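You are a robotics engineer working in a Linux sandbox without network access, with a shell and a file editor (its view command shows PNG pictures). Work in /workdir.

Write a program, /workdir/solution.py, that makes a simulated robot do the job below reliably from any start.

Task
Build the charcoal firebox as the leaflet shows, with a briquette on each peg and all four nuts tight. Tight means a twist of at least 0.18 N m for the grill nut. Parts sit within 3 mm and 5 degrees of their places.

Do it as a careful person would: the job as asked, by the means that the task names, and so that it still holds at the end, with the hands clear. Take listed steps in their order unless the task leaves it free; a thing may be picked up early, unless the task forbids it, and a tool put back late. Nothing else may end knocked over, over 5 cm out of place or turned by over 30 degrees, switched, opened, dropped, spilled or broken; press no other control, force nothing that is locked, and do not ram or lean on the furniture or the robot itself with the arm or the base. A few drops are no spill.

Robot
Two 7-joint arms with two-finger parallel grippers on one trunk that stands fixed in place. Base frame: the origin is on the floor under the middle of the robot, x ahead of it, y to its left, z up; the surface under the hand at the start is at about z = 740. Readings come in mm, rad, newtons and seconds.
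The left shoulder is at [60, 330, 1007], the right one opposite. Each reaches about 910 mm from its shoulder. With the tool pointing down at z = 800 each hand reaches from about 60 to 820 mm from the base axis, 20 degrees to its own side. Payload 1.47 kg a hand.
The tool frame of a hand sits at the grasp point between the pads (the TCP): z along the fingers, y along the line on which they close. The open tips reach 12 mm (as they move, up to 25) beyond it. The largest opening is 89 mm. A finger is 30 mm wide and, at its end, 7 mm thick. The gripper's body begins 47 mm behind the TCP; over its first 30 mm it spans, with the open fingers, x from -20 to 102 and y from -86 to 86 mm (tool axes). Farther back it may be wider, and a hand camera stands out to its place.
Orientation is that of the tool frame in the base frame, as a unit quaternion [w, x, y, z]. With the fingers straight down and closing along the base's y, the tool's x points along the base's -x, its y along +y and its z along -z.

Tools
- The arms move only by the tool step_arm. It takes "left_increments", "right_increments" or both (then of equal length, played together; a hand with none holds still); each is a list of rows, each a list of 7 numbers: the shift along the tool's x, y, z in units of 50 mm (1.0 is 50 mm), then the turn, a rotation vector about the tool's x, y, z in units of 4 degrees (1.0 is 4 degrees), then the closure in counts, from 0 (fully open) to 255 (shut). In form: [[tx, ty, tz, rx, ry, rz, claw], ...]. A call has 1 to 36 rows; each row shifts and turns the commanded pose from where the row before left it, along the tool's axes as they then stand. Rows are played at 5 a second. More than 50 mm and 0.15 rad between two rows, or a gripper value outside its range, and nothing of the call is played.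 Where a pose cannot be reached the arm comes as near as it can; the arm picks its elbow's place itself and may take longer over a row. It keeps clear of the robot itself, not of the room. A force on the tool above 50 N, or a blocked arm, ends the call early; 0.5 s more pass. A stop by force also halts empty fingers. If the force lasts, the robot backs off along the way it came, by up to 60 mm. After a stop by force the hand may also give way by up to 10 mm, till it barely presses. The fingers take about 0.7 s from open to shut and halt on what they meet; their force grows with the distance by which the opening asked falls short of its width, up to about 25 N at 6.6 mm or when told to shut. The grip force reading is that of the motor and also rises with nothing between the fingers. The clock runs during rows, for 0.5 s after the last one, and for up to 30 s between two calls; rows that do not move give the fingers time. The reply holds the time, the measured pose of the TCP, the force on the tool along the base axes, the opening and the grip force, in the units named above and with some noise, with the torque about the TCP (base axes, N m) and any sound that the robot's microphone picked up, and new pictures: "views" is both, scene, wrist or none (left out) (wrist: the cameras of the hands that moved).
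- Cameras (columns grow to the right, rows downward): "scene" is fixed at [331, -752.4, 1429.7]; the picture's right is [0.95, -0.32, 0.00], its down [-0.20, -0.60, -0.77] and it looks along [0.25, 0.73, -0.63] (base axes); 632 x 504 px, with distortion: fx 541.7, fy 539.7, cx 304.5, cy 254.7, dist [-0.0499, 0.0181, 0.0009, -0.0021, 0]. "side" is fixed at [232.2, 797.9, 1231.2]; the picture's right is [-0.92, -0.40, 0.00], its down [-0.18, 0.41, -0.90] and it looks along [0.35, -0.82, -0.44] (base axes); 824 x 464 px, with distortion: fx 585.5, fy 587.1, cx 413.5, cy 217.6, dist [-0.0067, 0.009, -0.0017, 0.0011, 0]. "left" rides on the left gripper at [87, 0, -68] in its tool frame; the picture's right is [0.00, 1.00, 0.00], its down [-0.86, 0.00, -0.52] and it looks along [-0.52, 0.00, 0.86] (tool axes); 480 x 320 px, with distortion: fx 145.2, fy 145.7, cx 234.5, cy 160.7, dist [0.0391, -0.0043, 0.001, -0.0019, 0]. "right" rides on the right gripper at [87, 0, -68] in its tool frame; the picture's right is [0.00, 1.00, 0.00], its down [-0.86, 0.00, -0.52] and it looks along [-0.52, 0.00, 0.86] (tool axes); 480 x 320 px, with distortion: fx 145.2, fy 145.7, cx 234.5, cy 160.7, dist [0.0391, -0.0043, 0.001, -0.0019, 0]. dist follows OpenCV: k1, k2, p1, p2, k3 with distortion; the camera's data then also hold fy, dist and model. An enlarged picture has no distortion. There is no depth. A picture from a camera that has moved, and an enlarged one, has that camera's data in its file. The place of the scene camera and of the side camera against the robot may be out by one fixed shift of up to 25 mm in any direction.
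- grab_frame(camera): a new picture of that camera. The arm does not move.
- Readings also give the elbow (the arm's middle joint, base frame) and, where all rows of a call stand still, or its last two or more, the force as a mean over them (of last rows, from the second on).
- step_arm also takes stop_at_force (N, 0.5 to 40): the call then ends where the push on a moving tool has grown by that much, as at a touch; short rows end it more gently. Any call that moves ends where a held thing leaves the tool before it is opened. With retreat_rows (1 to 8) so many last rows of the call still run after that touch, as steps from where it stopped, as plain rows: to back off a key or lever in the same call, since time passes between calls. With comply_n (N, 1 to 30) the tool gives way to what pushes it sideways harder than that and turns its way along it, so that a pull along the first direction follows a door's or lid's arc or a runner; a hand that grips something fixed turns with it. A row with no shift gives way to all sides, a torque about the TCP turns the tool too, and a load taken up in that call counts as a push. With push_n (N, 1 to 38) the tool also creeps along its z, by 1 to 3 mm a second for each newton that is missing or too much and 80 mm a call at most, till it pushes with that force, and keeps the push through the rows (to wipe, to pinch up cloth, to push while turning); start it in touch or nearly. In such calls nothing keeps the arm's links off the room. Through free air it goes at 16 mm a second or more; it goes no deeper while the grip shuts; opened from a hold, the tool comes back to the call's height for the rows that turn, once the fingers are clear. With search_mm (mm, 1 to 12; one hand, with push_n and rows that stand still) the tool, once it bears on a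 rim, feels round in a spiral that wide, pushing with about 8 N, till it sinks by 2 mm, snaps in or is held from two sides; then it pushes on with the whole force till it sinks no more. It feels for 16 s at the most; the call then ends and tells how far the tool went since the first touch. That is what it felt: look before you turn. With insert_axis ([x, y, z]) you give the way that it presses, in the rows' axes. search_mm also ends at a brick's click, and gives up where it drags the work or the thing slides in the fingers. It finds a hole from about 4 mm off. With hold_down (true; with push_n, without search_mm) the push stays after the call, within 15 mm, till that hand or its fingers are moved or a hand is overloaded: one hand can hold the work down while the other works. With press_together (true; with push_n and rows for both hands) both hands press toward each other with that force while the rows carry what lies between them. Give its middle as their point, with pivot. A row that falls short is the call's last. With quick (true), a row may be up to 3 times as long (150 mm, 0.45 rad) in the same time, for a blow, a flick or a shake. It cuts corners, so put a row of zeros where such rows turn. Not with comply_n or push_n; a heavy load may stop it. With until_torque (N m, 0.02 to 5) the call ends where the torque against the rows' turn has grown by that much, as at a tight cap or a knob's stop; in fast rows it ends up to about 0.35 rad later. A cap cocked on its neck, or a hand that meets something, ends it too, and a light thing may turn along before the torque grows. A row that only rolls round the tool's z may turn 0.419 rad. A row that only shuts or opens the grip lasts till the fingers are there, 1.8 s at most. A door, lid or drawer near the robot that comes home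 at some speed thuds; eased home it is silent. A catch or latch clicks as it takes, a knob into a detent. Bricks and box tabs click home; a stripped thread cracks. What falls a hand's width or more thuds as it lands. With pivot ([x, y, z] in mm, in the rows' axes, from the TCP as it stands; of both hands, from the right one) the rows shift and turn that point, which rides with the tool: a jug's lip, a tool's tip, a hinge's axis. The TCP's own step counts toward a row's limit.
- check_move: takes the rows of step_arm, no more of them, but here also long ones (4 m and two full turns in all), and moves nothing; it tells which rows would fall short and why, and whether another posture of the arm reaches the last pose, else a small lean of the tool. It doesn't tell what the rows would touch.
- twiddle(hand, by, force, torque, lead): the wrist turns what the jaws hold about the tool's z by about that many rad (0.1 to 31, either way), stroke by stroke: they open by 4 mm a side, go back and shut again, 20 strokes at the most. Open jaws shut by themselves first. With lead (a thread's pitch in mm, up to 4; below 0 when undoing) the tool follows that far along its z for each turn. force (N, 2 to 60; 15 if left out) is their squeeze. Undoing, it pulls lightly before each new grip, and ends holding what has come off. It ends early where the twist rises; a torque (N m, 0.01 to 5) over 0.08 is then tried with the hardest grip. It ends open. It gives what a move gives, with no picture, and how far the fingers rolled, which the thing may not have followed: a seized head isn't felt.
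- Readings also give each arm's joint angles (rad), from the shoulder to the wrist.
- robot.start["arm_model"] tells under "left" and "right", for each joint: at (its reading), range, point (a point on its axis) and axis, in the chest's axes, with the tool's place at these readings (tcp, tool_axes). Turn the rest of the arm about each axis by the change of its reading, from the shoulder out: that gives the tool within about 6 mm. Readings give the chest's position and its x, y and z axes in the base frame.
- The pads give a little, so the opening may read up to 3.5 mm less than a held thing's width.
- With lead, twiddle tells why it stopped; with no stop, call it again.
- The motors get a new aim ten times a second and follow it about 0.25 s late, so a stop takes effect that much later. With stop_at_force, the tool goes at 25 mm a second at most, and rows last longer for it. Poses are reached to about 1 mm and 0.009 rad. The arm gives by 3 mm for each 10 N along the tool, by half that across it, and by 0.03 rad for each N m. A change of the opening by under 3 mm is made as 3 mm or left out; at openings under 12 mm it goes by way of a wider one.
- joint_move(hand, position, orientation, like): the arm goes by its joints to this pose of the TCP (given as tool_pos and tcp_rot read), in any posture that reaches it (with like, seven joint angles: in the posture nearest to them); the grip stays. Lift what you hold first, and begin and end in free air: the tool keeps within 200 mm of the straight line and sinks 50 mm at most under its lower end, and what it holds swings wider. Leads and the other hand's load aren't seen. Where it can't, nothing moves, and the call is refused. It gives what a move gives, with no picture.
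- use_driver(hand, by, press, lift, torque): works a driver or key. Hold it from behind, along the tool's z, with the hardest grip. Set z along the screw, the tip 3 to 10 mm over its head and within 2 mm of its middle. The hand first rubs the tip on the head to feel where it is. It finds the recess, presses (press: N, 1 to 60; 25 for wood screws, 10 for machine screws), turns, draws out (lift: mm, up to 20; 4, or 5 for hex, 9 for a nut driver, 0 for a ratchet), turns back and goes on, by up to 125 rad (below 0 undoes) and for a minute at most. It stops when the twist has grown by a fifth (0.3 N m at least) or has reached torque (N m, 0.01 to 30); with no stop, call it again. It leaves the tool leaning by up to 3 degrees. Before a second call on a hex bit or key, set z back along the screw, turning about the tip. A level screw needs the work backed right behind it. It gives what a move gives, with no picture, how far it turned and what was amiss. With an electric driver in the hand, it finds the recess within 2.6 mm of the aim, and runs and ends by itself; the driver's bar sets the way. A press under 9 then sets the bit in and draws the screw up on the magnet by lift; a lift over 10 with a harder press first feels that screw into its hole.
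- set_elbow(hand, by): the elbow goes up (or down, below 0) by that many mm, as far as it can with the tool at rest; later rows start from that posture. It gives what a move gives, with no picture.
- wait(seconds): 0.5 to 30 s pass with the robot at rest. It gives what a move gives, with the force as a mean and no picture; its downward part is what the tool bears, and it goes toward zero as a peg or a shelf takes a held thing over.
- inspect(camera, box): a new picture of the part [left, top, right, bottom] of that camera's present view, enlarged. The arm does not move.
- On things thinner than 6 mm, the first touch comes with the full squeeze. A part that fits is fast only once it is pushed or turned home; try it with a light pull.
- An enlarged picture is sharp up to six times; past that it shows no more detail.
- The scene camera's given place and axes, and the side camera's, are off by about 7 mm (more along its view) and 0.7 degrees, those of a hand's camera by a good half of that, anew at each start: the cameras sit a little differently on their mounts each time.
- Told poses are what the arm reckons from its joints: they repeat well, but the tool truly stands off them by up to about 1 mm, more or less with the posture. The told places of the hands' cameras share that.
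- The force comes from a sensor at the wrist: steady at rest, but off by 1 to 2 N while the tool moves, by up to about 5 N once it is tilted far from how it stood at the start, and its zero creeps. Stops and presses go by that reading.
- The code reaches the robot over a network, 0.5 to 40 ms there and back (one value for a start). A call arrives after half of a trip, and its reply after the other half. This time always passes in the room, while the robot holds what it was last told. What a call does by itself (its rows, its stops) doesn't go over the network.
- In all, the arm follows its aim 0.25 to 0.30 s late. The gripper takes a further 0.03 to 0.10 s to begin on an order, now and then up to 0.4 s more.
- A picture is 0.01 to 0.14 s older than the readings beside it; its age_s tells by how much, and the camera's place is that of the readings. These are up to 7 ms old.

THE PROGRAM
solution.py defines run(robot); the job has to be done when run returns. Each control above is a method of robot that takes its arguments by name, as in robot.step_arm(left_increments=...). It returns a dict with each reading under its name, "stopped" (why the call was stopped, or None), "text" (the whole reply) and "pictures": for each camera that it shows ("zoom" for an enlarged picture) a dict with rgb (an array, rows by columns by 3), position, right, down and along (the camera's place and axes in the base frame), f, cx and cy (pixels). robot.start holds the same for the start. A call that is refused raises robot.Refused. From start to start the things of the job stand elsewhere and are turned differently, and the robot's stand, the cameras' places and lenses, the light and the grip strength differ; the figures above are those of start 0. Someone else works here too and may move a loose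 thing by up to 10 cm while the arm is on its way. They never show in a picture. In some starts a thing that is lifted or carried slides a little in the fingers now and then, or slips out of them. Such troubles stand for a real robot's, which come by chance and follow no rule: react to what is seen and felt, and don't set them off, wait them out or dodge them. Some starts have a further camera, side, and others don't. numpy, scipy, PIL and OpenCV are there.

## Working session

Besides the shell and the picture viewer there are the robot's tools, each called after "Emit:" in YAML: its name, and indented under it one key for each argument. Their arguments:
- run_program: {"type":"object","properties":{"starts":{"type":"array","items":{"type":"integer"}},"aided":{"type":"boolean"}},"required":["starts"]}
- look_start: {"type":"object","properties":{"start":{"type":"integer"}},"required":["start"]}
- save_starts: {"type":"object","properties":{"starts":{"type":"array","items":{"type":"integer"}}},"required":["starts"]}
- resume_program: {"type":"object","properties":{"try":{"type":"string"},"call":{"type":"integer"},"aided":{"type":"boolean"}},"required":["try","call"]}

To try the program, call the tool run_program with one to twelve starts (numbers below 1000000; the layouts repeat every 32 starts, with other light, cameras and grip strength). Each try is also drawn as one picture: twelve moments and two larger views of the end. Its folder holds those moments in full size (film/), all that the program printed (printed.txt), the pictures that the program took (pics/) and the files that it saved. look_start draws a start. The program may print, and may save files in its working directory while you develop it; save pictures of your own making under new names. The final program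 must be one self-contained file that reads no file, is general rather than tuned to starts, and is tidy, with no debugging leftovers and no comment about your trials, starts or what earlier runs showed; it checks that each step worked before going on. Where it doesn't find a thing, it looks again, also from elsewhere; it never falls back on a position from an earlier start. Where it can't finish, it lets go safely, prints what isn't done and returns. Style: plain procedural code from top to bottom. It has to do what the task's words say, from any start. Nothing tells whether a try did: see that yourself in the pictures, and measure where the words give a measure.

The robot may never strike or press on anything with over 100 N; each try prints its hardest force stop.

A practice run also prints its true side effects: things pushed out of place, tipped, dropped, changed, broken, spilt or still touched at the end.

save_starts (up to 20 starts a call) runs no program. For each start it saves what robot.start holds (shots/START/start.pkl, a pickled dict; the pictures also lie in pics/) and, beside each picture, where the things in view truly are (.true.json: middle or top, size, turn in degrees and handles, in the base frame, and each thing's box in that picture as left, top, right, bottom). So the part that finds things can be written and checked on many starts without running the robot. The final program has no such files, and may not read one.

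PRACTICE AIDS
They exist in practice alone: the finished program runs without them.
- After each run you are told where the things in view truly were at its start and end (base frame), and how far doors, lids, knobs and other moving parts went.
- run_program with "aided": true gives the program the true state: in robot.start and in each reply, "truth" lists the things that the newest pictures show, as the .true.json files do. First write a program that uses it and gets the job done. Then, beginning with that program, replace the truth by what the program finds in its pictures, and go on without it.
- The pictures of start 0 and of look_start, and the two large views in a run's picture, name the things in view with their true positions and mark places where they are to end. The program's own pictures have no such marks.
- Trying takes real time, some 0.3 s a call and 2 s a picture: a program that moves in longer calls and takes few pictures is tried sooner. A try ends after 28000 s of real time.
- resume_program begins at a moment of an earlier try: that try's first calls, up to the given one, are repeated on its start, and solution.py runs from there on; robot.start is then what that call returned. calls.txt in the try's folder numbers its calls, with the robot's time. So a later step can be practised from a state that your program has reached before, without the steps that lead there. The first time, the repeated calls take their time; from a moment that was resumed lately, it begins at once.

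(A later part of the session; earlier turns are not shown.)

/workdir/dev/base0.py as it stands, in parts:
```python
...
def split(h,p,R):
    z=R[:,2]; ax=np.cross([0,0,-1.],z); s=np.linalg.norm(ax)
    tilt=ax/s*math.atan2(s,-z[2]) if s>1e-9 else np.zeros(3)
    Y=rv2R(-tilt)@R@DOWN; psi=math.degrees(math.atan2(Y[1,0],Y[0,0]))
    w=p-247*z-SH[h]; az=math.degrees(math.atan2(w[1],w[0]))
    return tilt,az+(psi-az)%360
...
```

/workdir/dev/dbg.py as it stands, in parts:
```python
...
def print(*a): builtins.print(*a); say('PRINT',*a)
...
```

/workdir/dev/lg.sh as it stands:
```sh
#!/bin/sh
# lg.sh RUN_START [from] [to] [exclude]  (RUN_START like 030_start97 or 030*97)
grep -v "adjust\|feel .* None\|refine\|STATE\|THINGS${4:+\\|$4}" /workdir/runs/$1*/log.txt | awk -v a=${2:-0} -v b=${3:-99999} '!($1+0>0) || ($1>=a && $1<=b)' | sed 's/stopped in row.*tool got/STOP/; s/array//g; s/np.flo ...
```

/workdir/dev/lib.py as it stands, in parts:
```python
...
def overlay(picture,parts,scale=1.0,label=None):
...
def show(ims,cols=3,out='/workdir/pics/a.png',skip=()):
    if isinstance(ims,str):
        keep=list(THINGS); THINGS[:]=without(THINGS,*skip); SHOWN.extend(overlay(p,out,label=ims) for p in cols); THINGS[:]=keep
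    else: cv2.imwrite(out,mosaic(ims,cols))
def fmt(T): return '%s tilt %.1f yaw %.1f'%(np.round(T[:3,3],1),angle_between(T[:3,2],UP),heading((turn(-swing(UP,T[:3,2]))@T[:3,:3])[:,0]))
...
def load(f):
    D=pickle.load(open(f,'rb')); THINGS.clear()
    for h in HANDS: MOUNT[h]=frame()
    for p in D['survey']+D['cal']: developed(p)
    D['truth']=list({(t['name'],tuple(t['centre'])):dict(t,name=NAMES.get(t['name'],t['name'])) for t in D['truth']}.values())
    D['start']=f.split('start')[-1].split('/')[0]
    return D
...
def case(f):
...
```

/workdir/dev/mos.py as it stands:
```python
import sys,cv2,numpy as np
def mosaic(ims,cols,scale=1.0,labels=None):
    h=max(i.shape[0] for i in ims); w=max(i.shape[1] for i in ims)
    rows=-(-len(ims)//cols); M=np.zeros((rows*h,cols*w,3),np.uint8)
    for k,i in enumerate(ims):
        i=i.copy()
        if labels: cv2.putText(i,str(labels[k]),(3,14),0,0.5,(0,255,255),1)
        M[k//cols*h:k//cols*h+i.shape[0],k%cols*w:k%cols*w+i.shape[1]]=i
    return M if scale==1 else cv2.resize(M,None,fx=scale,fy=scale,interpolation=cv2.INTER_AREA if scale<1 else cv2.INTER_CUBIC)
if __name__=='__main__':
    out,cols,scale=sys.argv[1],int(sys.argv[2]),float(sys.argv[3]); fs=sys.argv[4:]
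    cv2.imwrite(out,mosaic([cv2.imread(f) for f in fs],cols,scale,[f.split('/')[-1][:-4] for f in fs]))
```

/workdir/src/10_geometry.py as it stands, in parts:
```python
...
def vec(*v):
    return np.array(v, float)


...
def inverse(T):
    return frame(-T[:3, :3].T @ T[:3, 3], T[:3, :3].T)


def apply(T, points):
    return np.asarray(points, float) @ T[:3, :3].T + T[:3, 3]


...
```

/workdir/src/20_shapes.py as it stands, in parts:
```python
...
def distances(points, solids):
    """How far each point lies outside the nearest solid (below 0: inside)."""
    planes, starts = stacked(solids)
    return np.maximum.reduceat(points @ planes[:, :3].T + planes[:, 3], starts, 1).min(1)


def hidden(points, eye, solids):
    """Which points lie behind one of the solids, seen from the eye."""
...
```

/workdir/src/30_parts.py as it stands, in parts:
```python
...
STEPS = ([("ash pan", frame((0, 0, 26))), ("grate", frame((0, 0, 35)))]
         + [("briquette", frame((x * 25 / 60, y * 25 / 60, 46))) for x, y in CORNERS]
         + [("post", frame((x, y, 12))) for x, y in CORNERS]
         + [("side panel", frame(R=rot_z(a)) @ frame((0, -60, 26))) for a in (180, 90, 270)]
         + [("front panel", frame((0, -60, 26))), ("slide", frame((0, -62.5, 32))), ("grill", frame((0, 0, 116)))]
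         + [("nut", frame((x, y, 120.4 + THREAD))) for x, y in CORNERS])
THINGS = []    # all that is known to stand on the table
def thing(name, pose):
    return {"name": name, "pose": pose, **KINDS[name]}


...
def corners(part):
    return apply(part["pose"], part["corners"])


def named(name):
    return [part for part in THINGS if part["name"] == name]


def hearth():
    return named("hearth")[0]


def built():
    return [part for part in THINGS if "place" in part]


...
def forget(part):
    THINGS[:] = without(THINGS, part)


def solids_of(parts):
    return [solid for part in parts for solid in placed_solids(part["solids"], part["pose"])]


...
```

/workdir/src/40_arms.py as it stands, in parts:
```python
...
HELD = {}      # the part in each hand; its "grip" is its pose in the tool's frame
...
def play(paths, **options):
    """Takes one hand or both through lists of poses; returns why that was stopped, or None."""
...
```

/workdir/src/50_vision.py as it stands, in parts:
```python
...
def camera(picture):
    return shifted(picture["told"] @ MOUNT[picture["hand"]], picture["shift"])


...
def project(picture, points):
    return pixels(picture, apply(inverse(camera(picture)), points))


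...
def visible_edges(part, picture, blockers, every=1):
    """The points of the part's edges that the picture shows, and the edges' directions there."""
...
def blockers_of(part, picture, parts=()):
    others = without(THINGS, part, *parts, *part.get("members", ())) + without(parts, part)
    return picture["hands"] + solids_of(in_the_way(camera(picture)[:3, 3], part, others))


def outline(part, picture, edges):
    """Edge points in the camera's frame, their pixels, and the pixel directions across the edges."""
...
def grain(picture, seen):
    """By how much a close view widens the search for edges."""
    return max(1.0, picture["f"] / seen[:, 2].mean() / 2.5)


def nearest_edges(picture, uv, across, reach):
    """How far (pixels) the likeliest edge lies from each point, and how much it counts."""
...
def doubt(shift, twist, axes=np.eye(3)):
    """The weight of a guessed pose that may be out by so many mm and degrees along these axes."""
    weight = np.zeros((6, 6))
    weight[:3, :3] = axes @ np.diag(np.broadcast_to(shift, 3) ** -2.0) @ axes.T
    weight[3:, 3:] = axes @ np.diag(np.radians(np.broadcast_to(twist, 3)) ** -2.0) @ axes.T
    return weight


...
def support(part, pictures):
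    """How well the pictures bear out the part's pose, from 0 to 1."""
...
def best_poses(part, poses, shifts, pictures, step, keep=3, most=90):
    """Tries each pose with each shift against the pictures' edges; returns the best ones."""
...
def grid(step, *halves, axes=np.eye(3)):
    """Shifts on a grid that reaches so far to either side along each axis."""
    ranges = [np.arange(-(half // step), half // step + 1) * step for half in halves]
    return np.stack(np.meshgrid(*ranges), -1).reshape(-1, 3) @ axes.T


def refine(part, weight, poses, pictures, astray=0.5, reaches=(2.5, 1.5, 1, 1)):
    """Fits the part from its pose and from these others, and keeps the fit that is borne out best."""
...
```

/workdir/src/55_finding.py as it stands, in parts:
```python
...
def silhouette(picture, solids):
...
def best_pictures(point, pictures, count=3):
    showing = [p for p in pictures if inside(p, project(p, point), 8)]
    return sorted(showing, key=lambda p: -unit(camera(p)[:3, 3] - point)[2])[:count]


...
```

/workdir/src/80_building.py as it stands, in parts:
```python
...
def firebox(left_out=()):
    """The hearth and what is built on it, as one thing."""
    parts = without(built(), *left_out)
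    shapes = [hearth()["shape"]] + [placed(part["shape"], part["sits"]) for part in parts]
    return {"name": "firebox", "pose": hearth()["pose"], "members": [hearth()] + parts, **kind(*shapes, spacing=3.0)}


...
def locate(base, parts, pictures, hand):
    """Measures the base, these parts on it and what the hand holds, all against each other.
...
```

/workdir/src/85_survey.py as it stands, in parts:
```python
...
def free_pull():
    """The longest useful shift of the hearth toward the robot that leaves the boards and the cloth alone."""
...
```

View /workdir/pics/a.png

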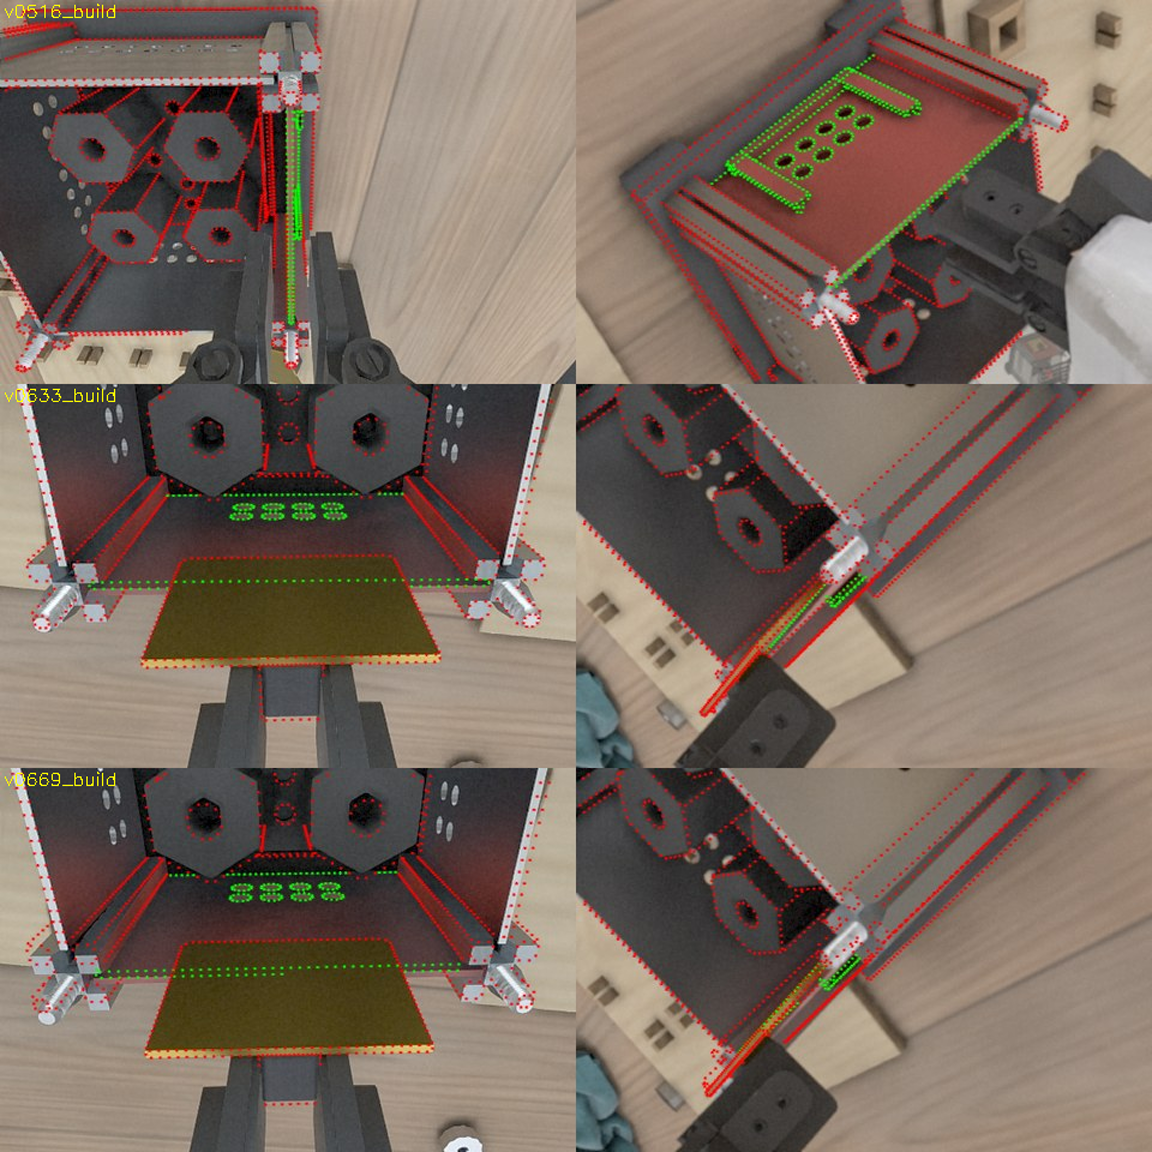

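```bash
cd /workdir && grep -h "seat \|PRINT\|STOPPED" runs/030_start101/log.txt | sed 's/  */ /g' | cut -c1-130; W=150 N=40 dev/lg.sh 030_start101 628 700 "stops so far\|last look"; W=150 N=14 dev/lg.sh 030_start100 70 700 "stops so far\|last look"
```

```text
 33 61.3 STOPPED step_arm stopped in row 5 (right hand): the held thing left the tool; the commanded pose is now the measured one
 61 100.3 STOPPED step_arm stopped in row 6 (right hand): the held thing left the tool; the commanded pose is now the measured one
 103 160.6 seat ash pan 0.65 0.7 0.5
 119 182.1 STOPPED step_arm stopped in row 1 (right hand): the held thing left the tool; the commanded pose is now the measured on
 119 182.1 PRINT Looking again: the grate slipped out of the fingers.
 154 222.8 seat grate 0.61 1.3 0.2
 180 255.9 seat briquette 0.46 1.6 1.2
 208 297.1 seat briquette 0.47 1.1 0.2
 235 331.2 seat briquette 0.51 1.3 1.5
 262 368.2 seat briquette 0.49 1.6 1.4
 290 405.9 seat post 0.7 0.3 0.2
 320 437.6 seat post 0.68 0.2 0.3
 347 472.7 seat post 0.65 0.3 0.3
 374 504.8 seat post 0.62 0.9 0.5
 406 550.7 seat side panel 0.66 0.3 0.5
 436 598.5 seat side panel 0.65 0.5 0.6
 467 638.2 seat side panel 0.67 0.7 0.7
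 495 681.8 seat front panel 0.6 0.3 0.4
 507 699.6 STOPPED step_arm stopped in row 6 (left hand): the held thing left the tool; the commanded pose is now the measured one
 509 700.5 PRINT Looking again: the nut slipped out of the fingers.
 567 779.6 seat slide 0.67 1.2 1.0
 594 820.4 seat slide 0.5 1.2 0.2
 625 863.5 seat grill 0.68 1.7 0.4
 642 892.1 PRINT Trying again: the left hand fell short of its goal.
 665 920.9 PRINT Trying again: the left hand fell short of its goal.
 667 924.4 STOPPED step_arm stopped in row 10 (left hand): the force on the tool passed its limit at 61 N (the readings are from a
 667 924.4 PRINT Stopped, as the left hand fell short of its goal. Not done: nut, nut, nut, nut.
 668 925.6 STOPPED step_arm stopped in row 4 (left hand): the force on the tool passed its limit at 62 N (the readings are from af
 668 925.6 PRINT While letting go: a hand was stopped on its way: stopped in row 4 (left hand): the force on the tool passed its l
 630 877.3 refit nut [0.56, 0.58] [-0.1 0.5 0.9] [404.9 1. 741.2] tilt 1.6 yaw -2.0
 630 877.3 plan nut left 11.3 37.5 [405.1 0.2 770. ] tilt 1.6 yaw 133.0 hearth [679.2 11.1 896.1] tilt 0.2 yaw 153.7
 637 885.9 shut 26.0 25.5
 640 888.6 grip [-0.5 0.5 0.3] [-0. 0.7 0. ]
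 641 891.4 TEXT left hand out of reach, approached as far as the arm can: row 9 (row 9: joint 1 at its end (1 is at the shoulder); short by 38.0 mm an
 641 891.4 off goal left [680.1 11.3 923.9] tilt 0.7 yaw 153.7 [633.9 13.6 949.5] tilt 0.7 yaw 150.6 [3.065, -1.196, -1.604, 0.995, -1.232, 1.759, 0.4
 642 892.1 TEXT left hand out of reach, approached as far as the arm can: row 1 (row 1: joint 1 at its end (1 is at the shoulder); short by 15.0 mm an
 642 892.1 PRINT Trying again: the left hand fell short of its goal.
 644 894.7 grip [-0.2 -0.1 0.4] [-0.1 0.1 0. ]
 647 899.3 feel left STOP [0. 0.2 1.6] [-0.5 0.4 0.1]
 653 906.3 refit nut [0.59, 0.6] [ 0.6 -0.4 0.1] [405.8 -0.4 740.3] tilt 2.4 yaw -3.2
 653 906.3 plan nut left 11.5 37.5 [405.2 0.6 769.1] tilt 2.4 yaw 131.8 hearth [679.2 11.1 896.1] tilt 0.2 yaw 153.7
 660 914.5 shut 26.0 25.5
 663 917.2 grip [-0.5 0.3 -0.4] [ 0. -0.7 0. ]
 664 920.1 TEXT left hand out of reach, approached as far as the arm can: row 10 (row 10: joint 1 at its end (1 is at the shoulder); short by 28.0 mm 
 664 920.1 off goal left [679.6 11.3 923.3] tilt 0.7 yaw 153.7 [651.2 11.4 922.6] tilt 0.9 yaw 151.8 [3.063, -1.257, -1.599, 0.995, -1.297, 1.703, 0.4
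 665 920.9 TEXT left hand out of reach, approached as far as the arm can: row 1 (row 1: joint 1 at its end (1 is at the shoulder); short by 14.0 mm an
 665 920.9 PRINT Trying again: the left hand fell short of its goal.
 666 921.7 TEXT left hand out of reach, approached as far as the arm can: row 1 (row 1: joint 1 at its end (1 is at the shoulder); short by 22.0 mm an
 666 921.7 off goal left [405.4 0. 798.5] tilt 0.7 yaw 135.0 [651.5 13.6 928.2] tilt 0.9 yaw 151.8 [3.063, -1.227, -1.634, 0.991, -1.255, 1.691, 0.429
 667 924.4 STOPPED step_arm stopped in row 10 (left hand): the force on the tool passed its limit at 61 N (the readings are from after the stop); the 
 667 924.4 PRINT Stopped, as the left hand fell short of its goal. Not done: nut, nut, nut, nut.
 668 925.6 STOPPED step_arm stopped in row 4 (left hand): the force on the tool passed its limit at 62 N (the readings are from after the stop); the c
 668 925.6 PRINT While letting go: a hand was stopped on its way: stopped in row 4 (left hand): the force on the tool passed its limit at 62 N (the re
 72 114.3 refit ash pan [0.61] [-0.7 0. 0.5] [ 483.3 -190.4 748. ] tilt 0.2 yaw 81.8
 72 114.3 plan ash pan right 4.8 16.0 [ 477.1 -233.9 780.6] tilt 0.2 yaw 171.8 hearth [568.4 -76.7 798.6] tilt 0.1 yaw 176.0
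 79 122.5 shut 2.3 2
 82 125.3 grip [-0.1 0.1 0.3] [-1. -0. 0.1]
 86 130.2 grip [ 0. 0.3 -0.2] [-0.4 -0.1 -0.1]
 86 130.2 build [0.32 0.07] 0.63 [0.63] [-0.4 -0.7 0.7] []
 88 132.8 STOPPED step_arm stopped in row 1 (right hand): the held thing left the tool; the commanded pose is now the measured one
 88 132.8 PRINT Looking again: the ash pan slipped out of the fingers.
 95 140.4 look around ash pan [571.33 -33.23 782.15]
 107 148.7 look everywhere ash pan
 119 159.8 look everywhere ash pan
 119 159.8 find ash pan 0.47 0.64 [ 838.2 -107.4 739.6] tilt 9.1 yaw -0.1
 119 159.8 find ash pan 0.42 0.59 [ 837.4 -196.4 737.9] tilt 9.0 yaw 0.5
 119 159.8 find ash pan 0.32 0.33 [807.3 -48.9 740.9] tilt 13.5 yaw -0.2
```

```bash
cd /workdir && cat > dev/e1.py <<'E'
import sys; sys.path.insert(0,'/workdir/dev')
from lib import *
ims=[]
for f,pt,n in (('030_start100/case_0119_every*',(838,-107,750),2),('030_start96/case_0227_around*',(837,-120,760),2),('030_start100/case_0095_around*',(571,-33,770),2)):
    pics,name=case(f)
    L=named('leaflet')[0]; print(corners(L).min(0),corners(L).max(0))
    for p in best_pictures(vec(*pt),pics,n):
        im=overlay(p,[t for t in THINGS if t['name'] in ('hearth','board','rack')],1.0)
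        m=silhouette(p,solids_of([L])); cs,_=cv2.findContours(m,cv2.RETR_LIST,cv2.CHAIN_APPROX_NONE); cv2.drawContours(im,cs,-1,(0,255,0),1)
        cv2.circle(im,tuple(project(p,vec(*pt)).astype(int)),5,(255,0,0),1); ims.append(im)
show(ims,2)
E
python dev/e1.py; python - <<'E'
import json,glob
for s in (4,0,1,2):
    f=glob.glob('/workdir/shots/%d/pics/*scene*.true.json'%s)[0]; T=json.load(open(f)); T=T if isinstance(T,list) else T.get('things',T)
    print([ (t['name'],t.get('centre'),t.get('size')) for t in T if t['name'] not in ('corner post','side panel','hex briquette','front panel')])
E
```

```text
[ 802. -258.  740.] [1058.  182. 1000.]
[ 814. -194.  740.] [1070.  250. 1000.]
[ 802. -258.  740.] [1058.  182. 1000.]
[('cast iron hearth', [594.0, -30.0, 755.0], [150.0, 150.0, 30.0]), ('draft slide', [545.0, 206.0, 752.0], [64.0, 18.0, 50.0]), ('ash pan', [483.0, -190.0, 756.0], [90.0, 90.0, 16.0]), ('fire grate', [525.0, -318.0, 766.0], [90.0, 90.0, 37.0])]
[('cast iron hearth', [638.0, 14.0, 755.0], [150.0, 150.0, 30.0]), ('draft slide', [417.0, 290.0, 744.0], [64.0, 18.0, 50.0]), ('ash pan', [501.0, -136.0, 756.0], [90.0, 90.0, 16.0]), ('fire grate', [539.0, -289.0, 766.0], [90.0, 90.0, 37.0])]
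[('cast iron hearth', [592.0, 101.0, 755.0], [150.0, 150.0, 30.0]), ('draft slide', [505.0, 329.0, 752.0], [64.0, 18.0, 50.0]), ('ash pan', [521.0, -54.0, 756.0], [90.0, 90.0, 16.0]), ('fire grate', [521.0, -175.0, 766.0], [90.0, 90.0, 37.0])]
[('cast iron hearth', [646.0, 56.0, 755.0], [150.0, 150.0, 30.0]), ('draft slide', [604.0, 473.0, 747.0], [64.0, 18.0, 50.0]), ('ash pan', [476.0, -81.0, 756.0], [90.0, 90.0, 16.0]), ('fire grate', [532.0, -224.0, 766.0], [90.0, 90.0, 37.0])]
```

View /workdir/pics/a.png

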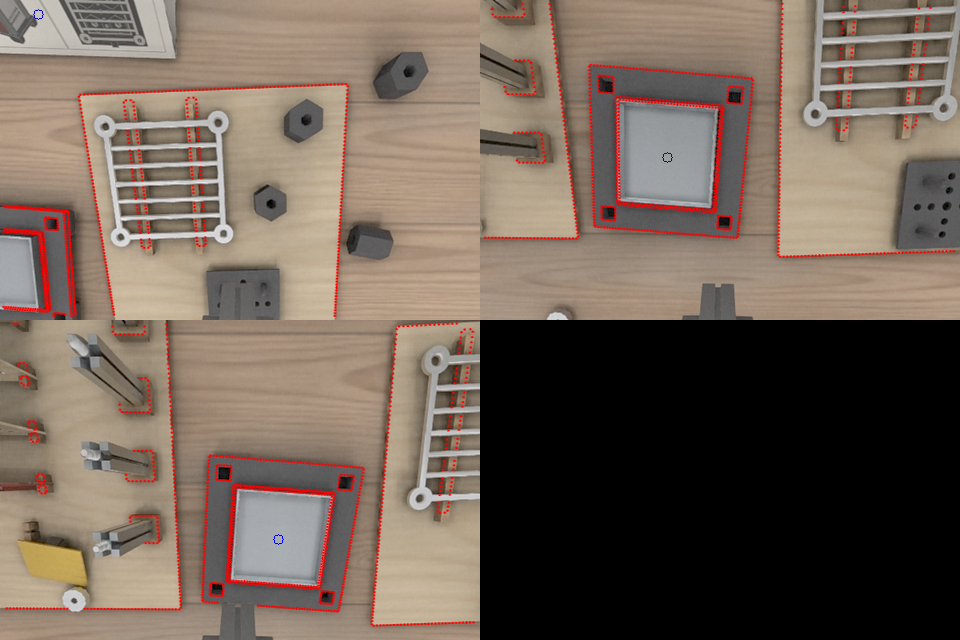

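```bash
cd /workdir
cat > dev/e2.py <<'E'
import sys; sys.path.insert(0,'/workdir/dev')
from lib import *
def say(*a): pass
import lib; lib.say=say
def behind(part,pictures):
    whole=firebox([part]); worths=[np.zeros(3)]; own=solids_of([part])
    for picture in pictures:
        edges=visible_edges(whole,picture,blockers_of(dict(whole,members=whole['members']+[part]),picture))
        edges=edges[hidden(apply(whole['pose'],edges[:,:3]),camera(picture)[:3,3],[(p+(0,0,0,0.3),c) for p,c in own])]
        if len(edges):
            seen,uv,across=outline(whole,picture,edges); worths.append(nearest_edges(picture,uv,across,grain(picture,seen))[1])
    w=np.concatenate(worths); return w.mean(),len(w)
res={}
for f in sorted(glob.glob('/workdir/runs/030_*/case_*_locate.pkl')):
    base,parts,pics,hand=case(f)
    if HELD or len(parts)!=1 or base['name']!='hearth' or ('start96' in f and int(f.split('case_')[1][:4])>220): continue
    locate(base,parts,pics,hand); p=parts[0]
    res.setdefault(p['name'],[[],[]])[0].append((round(support(p,pics),2),)+tuple(np.round(behind(p,pics),2)))
    k=len(built()); p.update(place=STEPS[k][1],sits=inverse(base['pose'])@p['pose'])
    for n,pl in STEPS[k+1:k+3]:
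        q=thing(n,base['pose']@pl); THINGS.append(q)
        if sum(len(visible_edges(q,pi,blockers_of(q,pi))) for pi in pics)>60:
            refine(q,doubt((1,1,.5),1),best_poses(q,[q['pose']],grid(.7,4,4,0),pics,.7),pics)
            res.setdefault(n,[[],[]])[1].append((round(support(q,pics),2),)+tuple(np.round(behind(q,pics),2)))
        forget(q)
for n,(a,b) in res.items():
    print(n); print('  present',' '.join('%.2f/%.2f(%d)'%x for x in a)); print('  absent ',' '.join('%.2f/%.2f(%d)'%x for x in b))
E
time python dev/e2.py
```

```text
ash pan
  present 0.65/0.17(183) 0.66/0.12(208) 0.65/0.09(203) 0.63/0.09(203)
  absent  
grate
  present 0.61/0.15(496) 0.65/0.10(483) 0.59/0.12(424) 0.57/0.12(458)
  absent  0.32/0.55(389) 0.27/0.53(537) 0.26/0.56(494) 0.29/0.49(535)
briquette
  present 0.46/0.09(96) 0.47/0.05(130) 0.51/0.08(100) 0.49/0.08(134) 0.49/0.10(114) 0.31/0.09(133) 0.46/0.04(84) 0.46/0.04(133) 0.45/0.03(90) 0.45/0.05(117) 0.50/0.12(154) 0.46/0.06(119) 0.52/0.10(90) 0.46/0.08(106)
  absent  0.26/0.72(87) 0.13/0.36(109) 0.09/0.68(73) 0.14/0.51(134) 0.10/0.45(90) 0.12/0.46(86) 0.15/0.43(96) 0.11/0.46(138) 0.23/0.50(69) 0.18/0.50(88) 0.19/0.46(164) 0.14/0.46(105) 0.11/0.48(101) 0.19/0.52(107) 0.16/0.30(119) 0.15/0.59(214) 0.11/0.50(106) 0.17/0.61(85) 0.09/0.53(133) 0.12/0.50(109) 0.20/0.57(72) 0.16/0.67(113) 0.11/0.47(142) 0.14/0.55(215) 0.16/0.58(123) 0.15/0.56(104) 0.11/0.68(57) 0.18/0.37(140) 0.18/0.30(65) 0.10/0.39(88) 0.16/0.41(139)
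post
  present 0.70/0.09(167) 0.68/0.08(103) 0.65/0.07(140) 0.62/0.05(33) 0.69/0.07(190) 0.70/0.12(115) 0.68/0.06(147) 0.67/0.11(34)
  absent  0.16/0.16(23) 0.19/0.07(20) 0.13/0.52(14) 0.17/0.62(34) 0.17/0.00(3) 0.13/0.48(24) 0.20/0.09(22) 0.18/0.28(15) 0.18/0.42(21) 0.26/0.59(22) 0.09/0.61(70) 0.21/0.00(3) 0.14/0.63(31)
side panel
  present 0.66/0.18(69) 0.65/0.12(685) 0.67/0.36(145) 0.69/0.12(51) 0.74/0.13(648) 0.72/0.34(128)
  absent  0.18/0.49(576) 0.18/0.76(91) 0.14/0.60(192) 0.20/0.52(485) 0.23/0.75(115) 0.14/0.61(183)
front panel
  present 0.60/0.24(379) 0.53/0.15(390)
  absent  0.29/0.63(112) 0.17/0.50(118) 0.39/0.76(92) 0.19/0.71(127)
slide
  present 0.50/0.27(54) 0.51/0.10(53) 0.55/0.10(62)
  absent  0.22/0.23(35) 0.32/0.59(52) 0.18/0.48(39) 0.40/0.58(164)
grill
  present 0.68/0.29(890)
  absent  0.24/0.56(719) 0.28/0.45(295) 0.24/0.59(610) 0.23/0.39(309) 0.27/0.47(303)
nut
  present 
  absent  0.16/0.37(65)
real	0m53.632s
user	1m32.194s
sys	0m1.628s
```

```bash
cd /workdir && cat dev/l1.py | head -30; cat dev/s3.py | head -40; cat > dev/e3.py <<'E'
import sys; sys.path.insert(0,'/workdir/dev')
from lib import *
for f in sorted(glob.glob('/workdir/runs/030_*/state_002[5-9].pkl')):
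    case(f); h=hearth(); 
    d=[round(distances(apply(h['pose'],h['cloud']),solids_of([t])).min()) for t in named('rack')+named('board')]
    r=named('rack')[0]; b=(named('board')+[r])[0]
    print(f.split('/')[3],fmt(h['pose']),d,'rack',fmt(inverse(r['pose'])@h['pose']),'board',fmt(inverse(r['pose'])@b['pose']),free_pull())
E
python dev/e3.py
```

```text
from lib import *
for s in range(32):
    T={}
    for f in glob.glob('../shots/%d/pics/*.true.json'%s):
        d=json.load(open(f)); d=d if isinstance(d,list) else d.get('things',d)
        for t in d: T[t['name'],tuple(t['centre'])]=t
    g=lambda n:[t for (k,_),t in T.items() if n in k]
    f=lambda t:'(%d,%d,%d y%d t%d)'%(*t['centre'],t['yaw'],t.get('tilt',0))
    print(s,'H',*map(f,g('hearth')),'pan',*['(%d,%d)'%tuple(t['centre'][:2]) for t in g('pan')],'post',*['(%d,%d)'%tuple(t['centre'][:2]) for t in sorted(g('post'),key=lambda t:t['centre'][0])[-1:]],'sl',*map(f,g('slide')),'br',*[f(t) for t in g('briq') if t.get('tilt',0)>5 or t['centre'][0]>790])
from lib import *
def detect(D):
    S=D['survey']; ON_TABLE[:]=True; TRACE.clear()
    for p in S+D['cal']: p['shift']=np.zeros(3)
    t=time.time(); find_table(S); find_clutter(S); h=find('hearth',S,1,1)[0]; T=[time.time()-t]
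    h['pose']=facing_robot(h); lv=doubt((30,30,.3),(.1,.1,10))
    fit([h],[lv],D['cal'],(16,12,8,6,4,2.5,1.5,1),mounts=True)
    fit([h],[lv],D['cal']+S,(3,2,1.5,1,1),mounts=True); m0={k:MOUNT[k].copy() for k in HANDS}
    t=time.time(); find_rack(S); find_board(S); big=named('hearth')+named('rack')+named('board')
    fit(big,[lv]*len(big),D['cal']+S,(3,2,1.5,1,1),mounts=True); T.append(time.time()-t)
    for n,c in (('ash pan',1),('grate',1),('briquette',4),('slide',1),('nut',4)):
        t=time.time(); find(n,S,c); T.append(time.time()-t)
    return T
if __name__=='__main__':
  ims=[]
  sel=sys.argv[1:]
  for f in surveys():
    D=load(f)
    if sel and D['start'] not in sel: continue
    T=detect(D); out=[]
    for t in D['truth']:
        c=[p for p in named(t['name'])]
        if not c: out.append('MISSING '+t['name']); continue
        p=min(c,key=lambda p:np.linalg.norm(centre(p)-t['centre'])); e=np.linalg.norm(centre(p)-t['centre']); ti=angle_between(p['pose'][:3,2],UP)
        if t['name']=='briquette': ti=min(ti,180-ti)
        if e>3 or abs(ti-t['tilt'])>4: out.append('%s err %.1f tilt %.0f/%d'%(t['name'],e,ti,t['tilt']))
    print(D['start'],np.round(T,1),out,'nuts',[(int(centre(p)[2]),int(angle_between(p['pose'][:3,2],UP))) for p in named('nut')])
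    print('   ',' '.join('%s%s %.2f/%.2f'%('' if any(p is q for q in THINGS) else '!',p['name'][:3],p['support'],p['share']) for p in TRACE if p['support']<.48 or not any(p is q for q in THINGS)))
    if sel: ims+=[overlay(p,THINGS) for p in D['survey']]
  if ims: show(ims,4)
030_start100 [594.4 -29.5 740.2] tilt 0.0 yaw -93.7 [25, 32] rack [239.8 -40.8   0.4] tilt 0.0 yaw -3.8 board [498.3 -13.4  -0.4] tilt 0.0 yaw 2.5 [-69.41   0.     0.  ]
030_start101 [626.1  70.8 740.4] tilt 0.1 yaw -86.4 [17, 43] rack [233.4   3.2   0.5] tilt 0.1 yaw 5.0 board [503.2  30.5  -0.1] tilt 0.0 yaw -0.1 [-101.15    0.      0.  ]
030_start102 [580.1  64.1 740.3] tilt 0.1 yaw -79.9 [24, 32] rack [245.9 -54.    0.7] tilt 0.1 yaw 10.1 board [510.    0.3   0.1] tilt 0.0 yaw 0.1 [-55.13   0.     0.  ]
030_start103 [682.5 -27.5 740.4] tilt 0.1 yaw -77.2 [13, 38] rack [237.6  -2.    0.8] tilt 0.1 yaw 12.9 board [510.1   0.1   0.4] tilt 0.1 yaw 0.1 [-157.46    0.      0.  ]
030_start96 [638.7  15.2 740.3] tilt 0.2 yaw -91.9 [34, 60] rack [246.4   2.9   0.4] tilt 0.2 yaw -2.0 board [529.7   3.4  -0.5] tilt 0.0 yaw -4.0 [-113.69    0.      0.  ]
030_start97 [592.1 100.7 740.4] tilt 0.0 yaw -100.0 [37, 18] rack [259.3 -43.    0.6] tilt 0.0 yaw -10.0 board [509.  -16.1  -0.3] tilt 0.0 yaw -0.0 [-67.06   0.     0.  ]
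030_start98 [646.2  56.2 740.1] tilt 0.0 yaw -87.2 [51, 29] rack [261.8   3.    0.4] tilt 0.0 yaw 0.7 board [512.  -22.5  -0.4] tilt 0.0 yaw 0.0 [-121.22    0.      0.  ]
030_start99 [626.2 121.4 740.2] tilt 0.1 yaw -82.6 [21, 41] rack [239.9  -8.8   0.7] tilt 0.0 yaw 7.3 board [509.9   0.    0.2] tilt 0.0 yaw 0.0 [-101.19    0.      0.  ]
```

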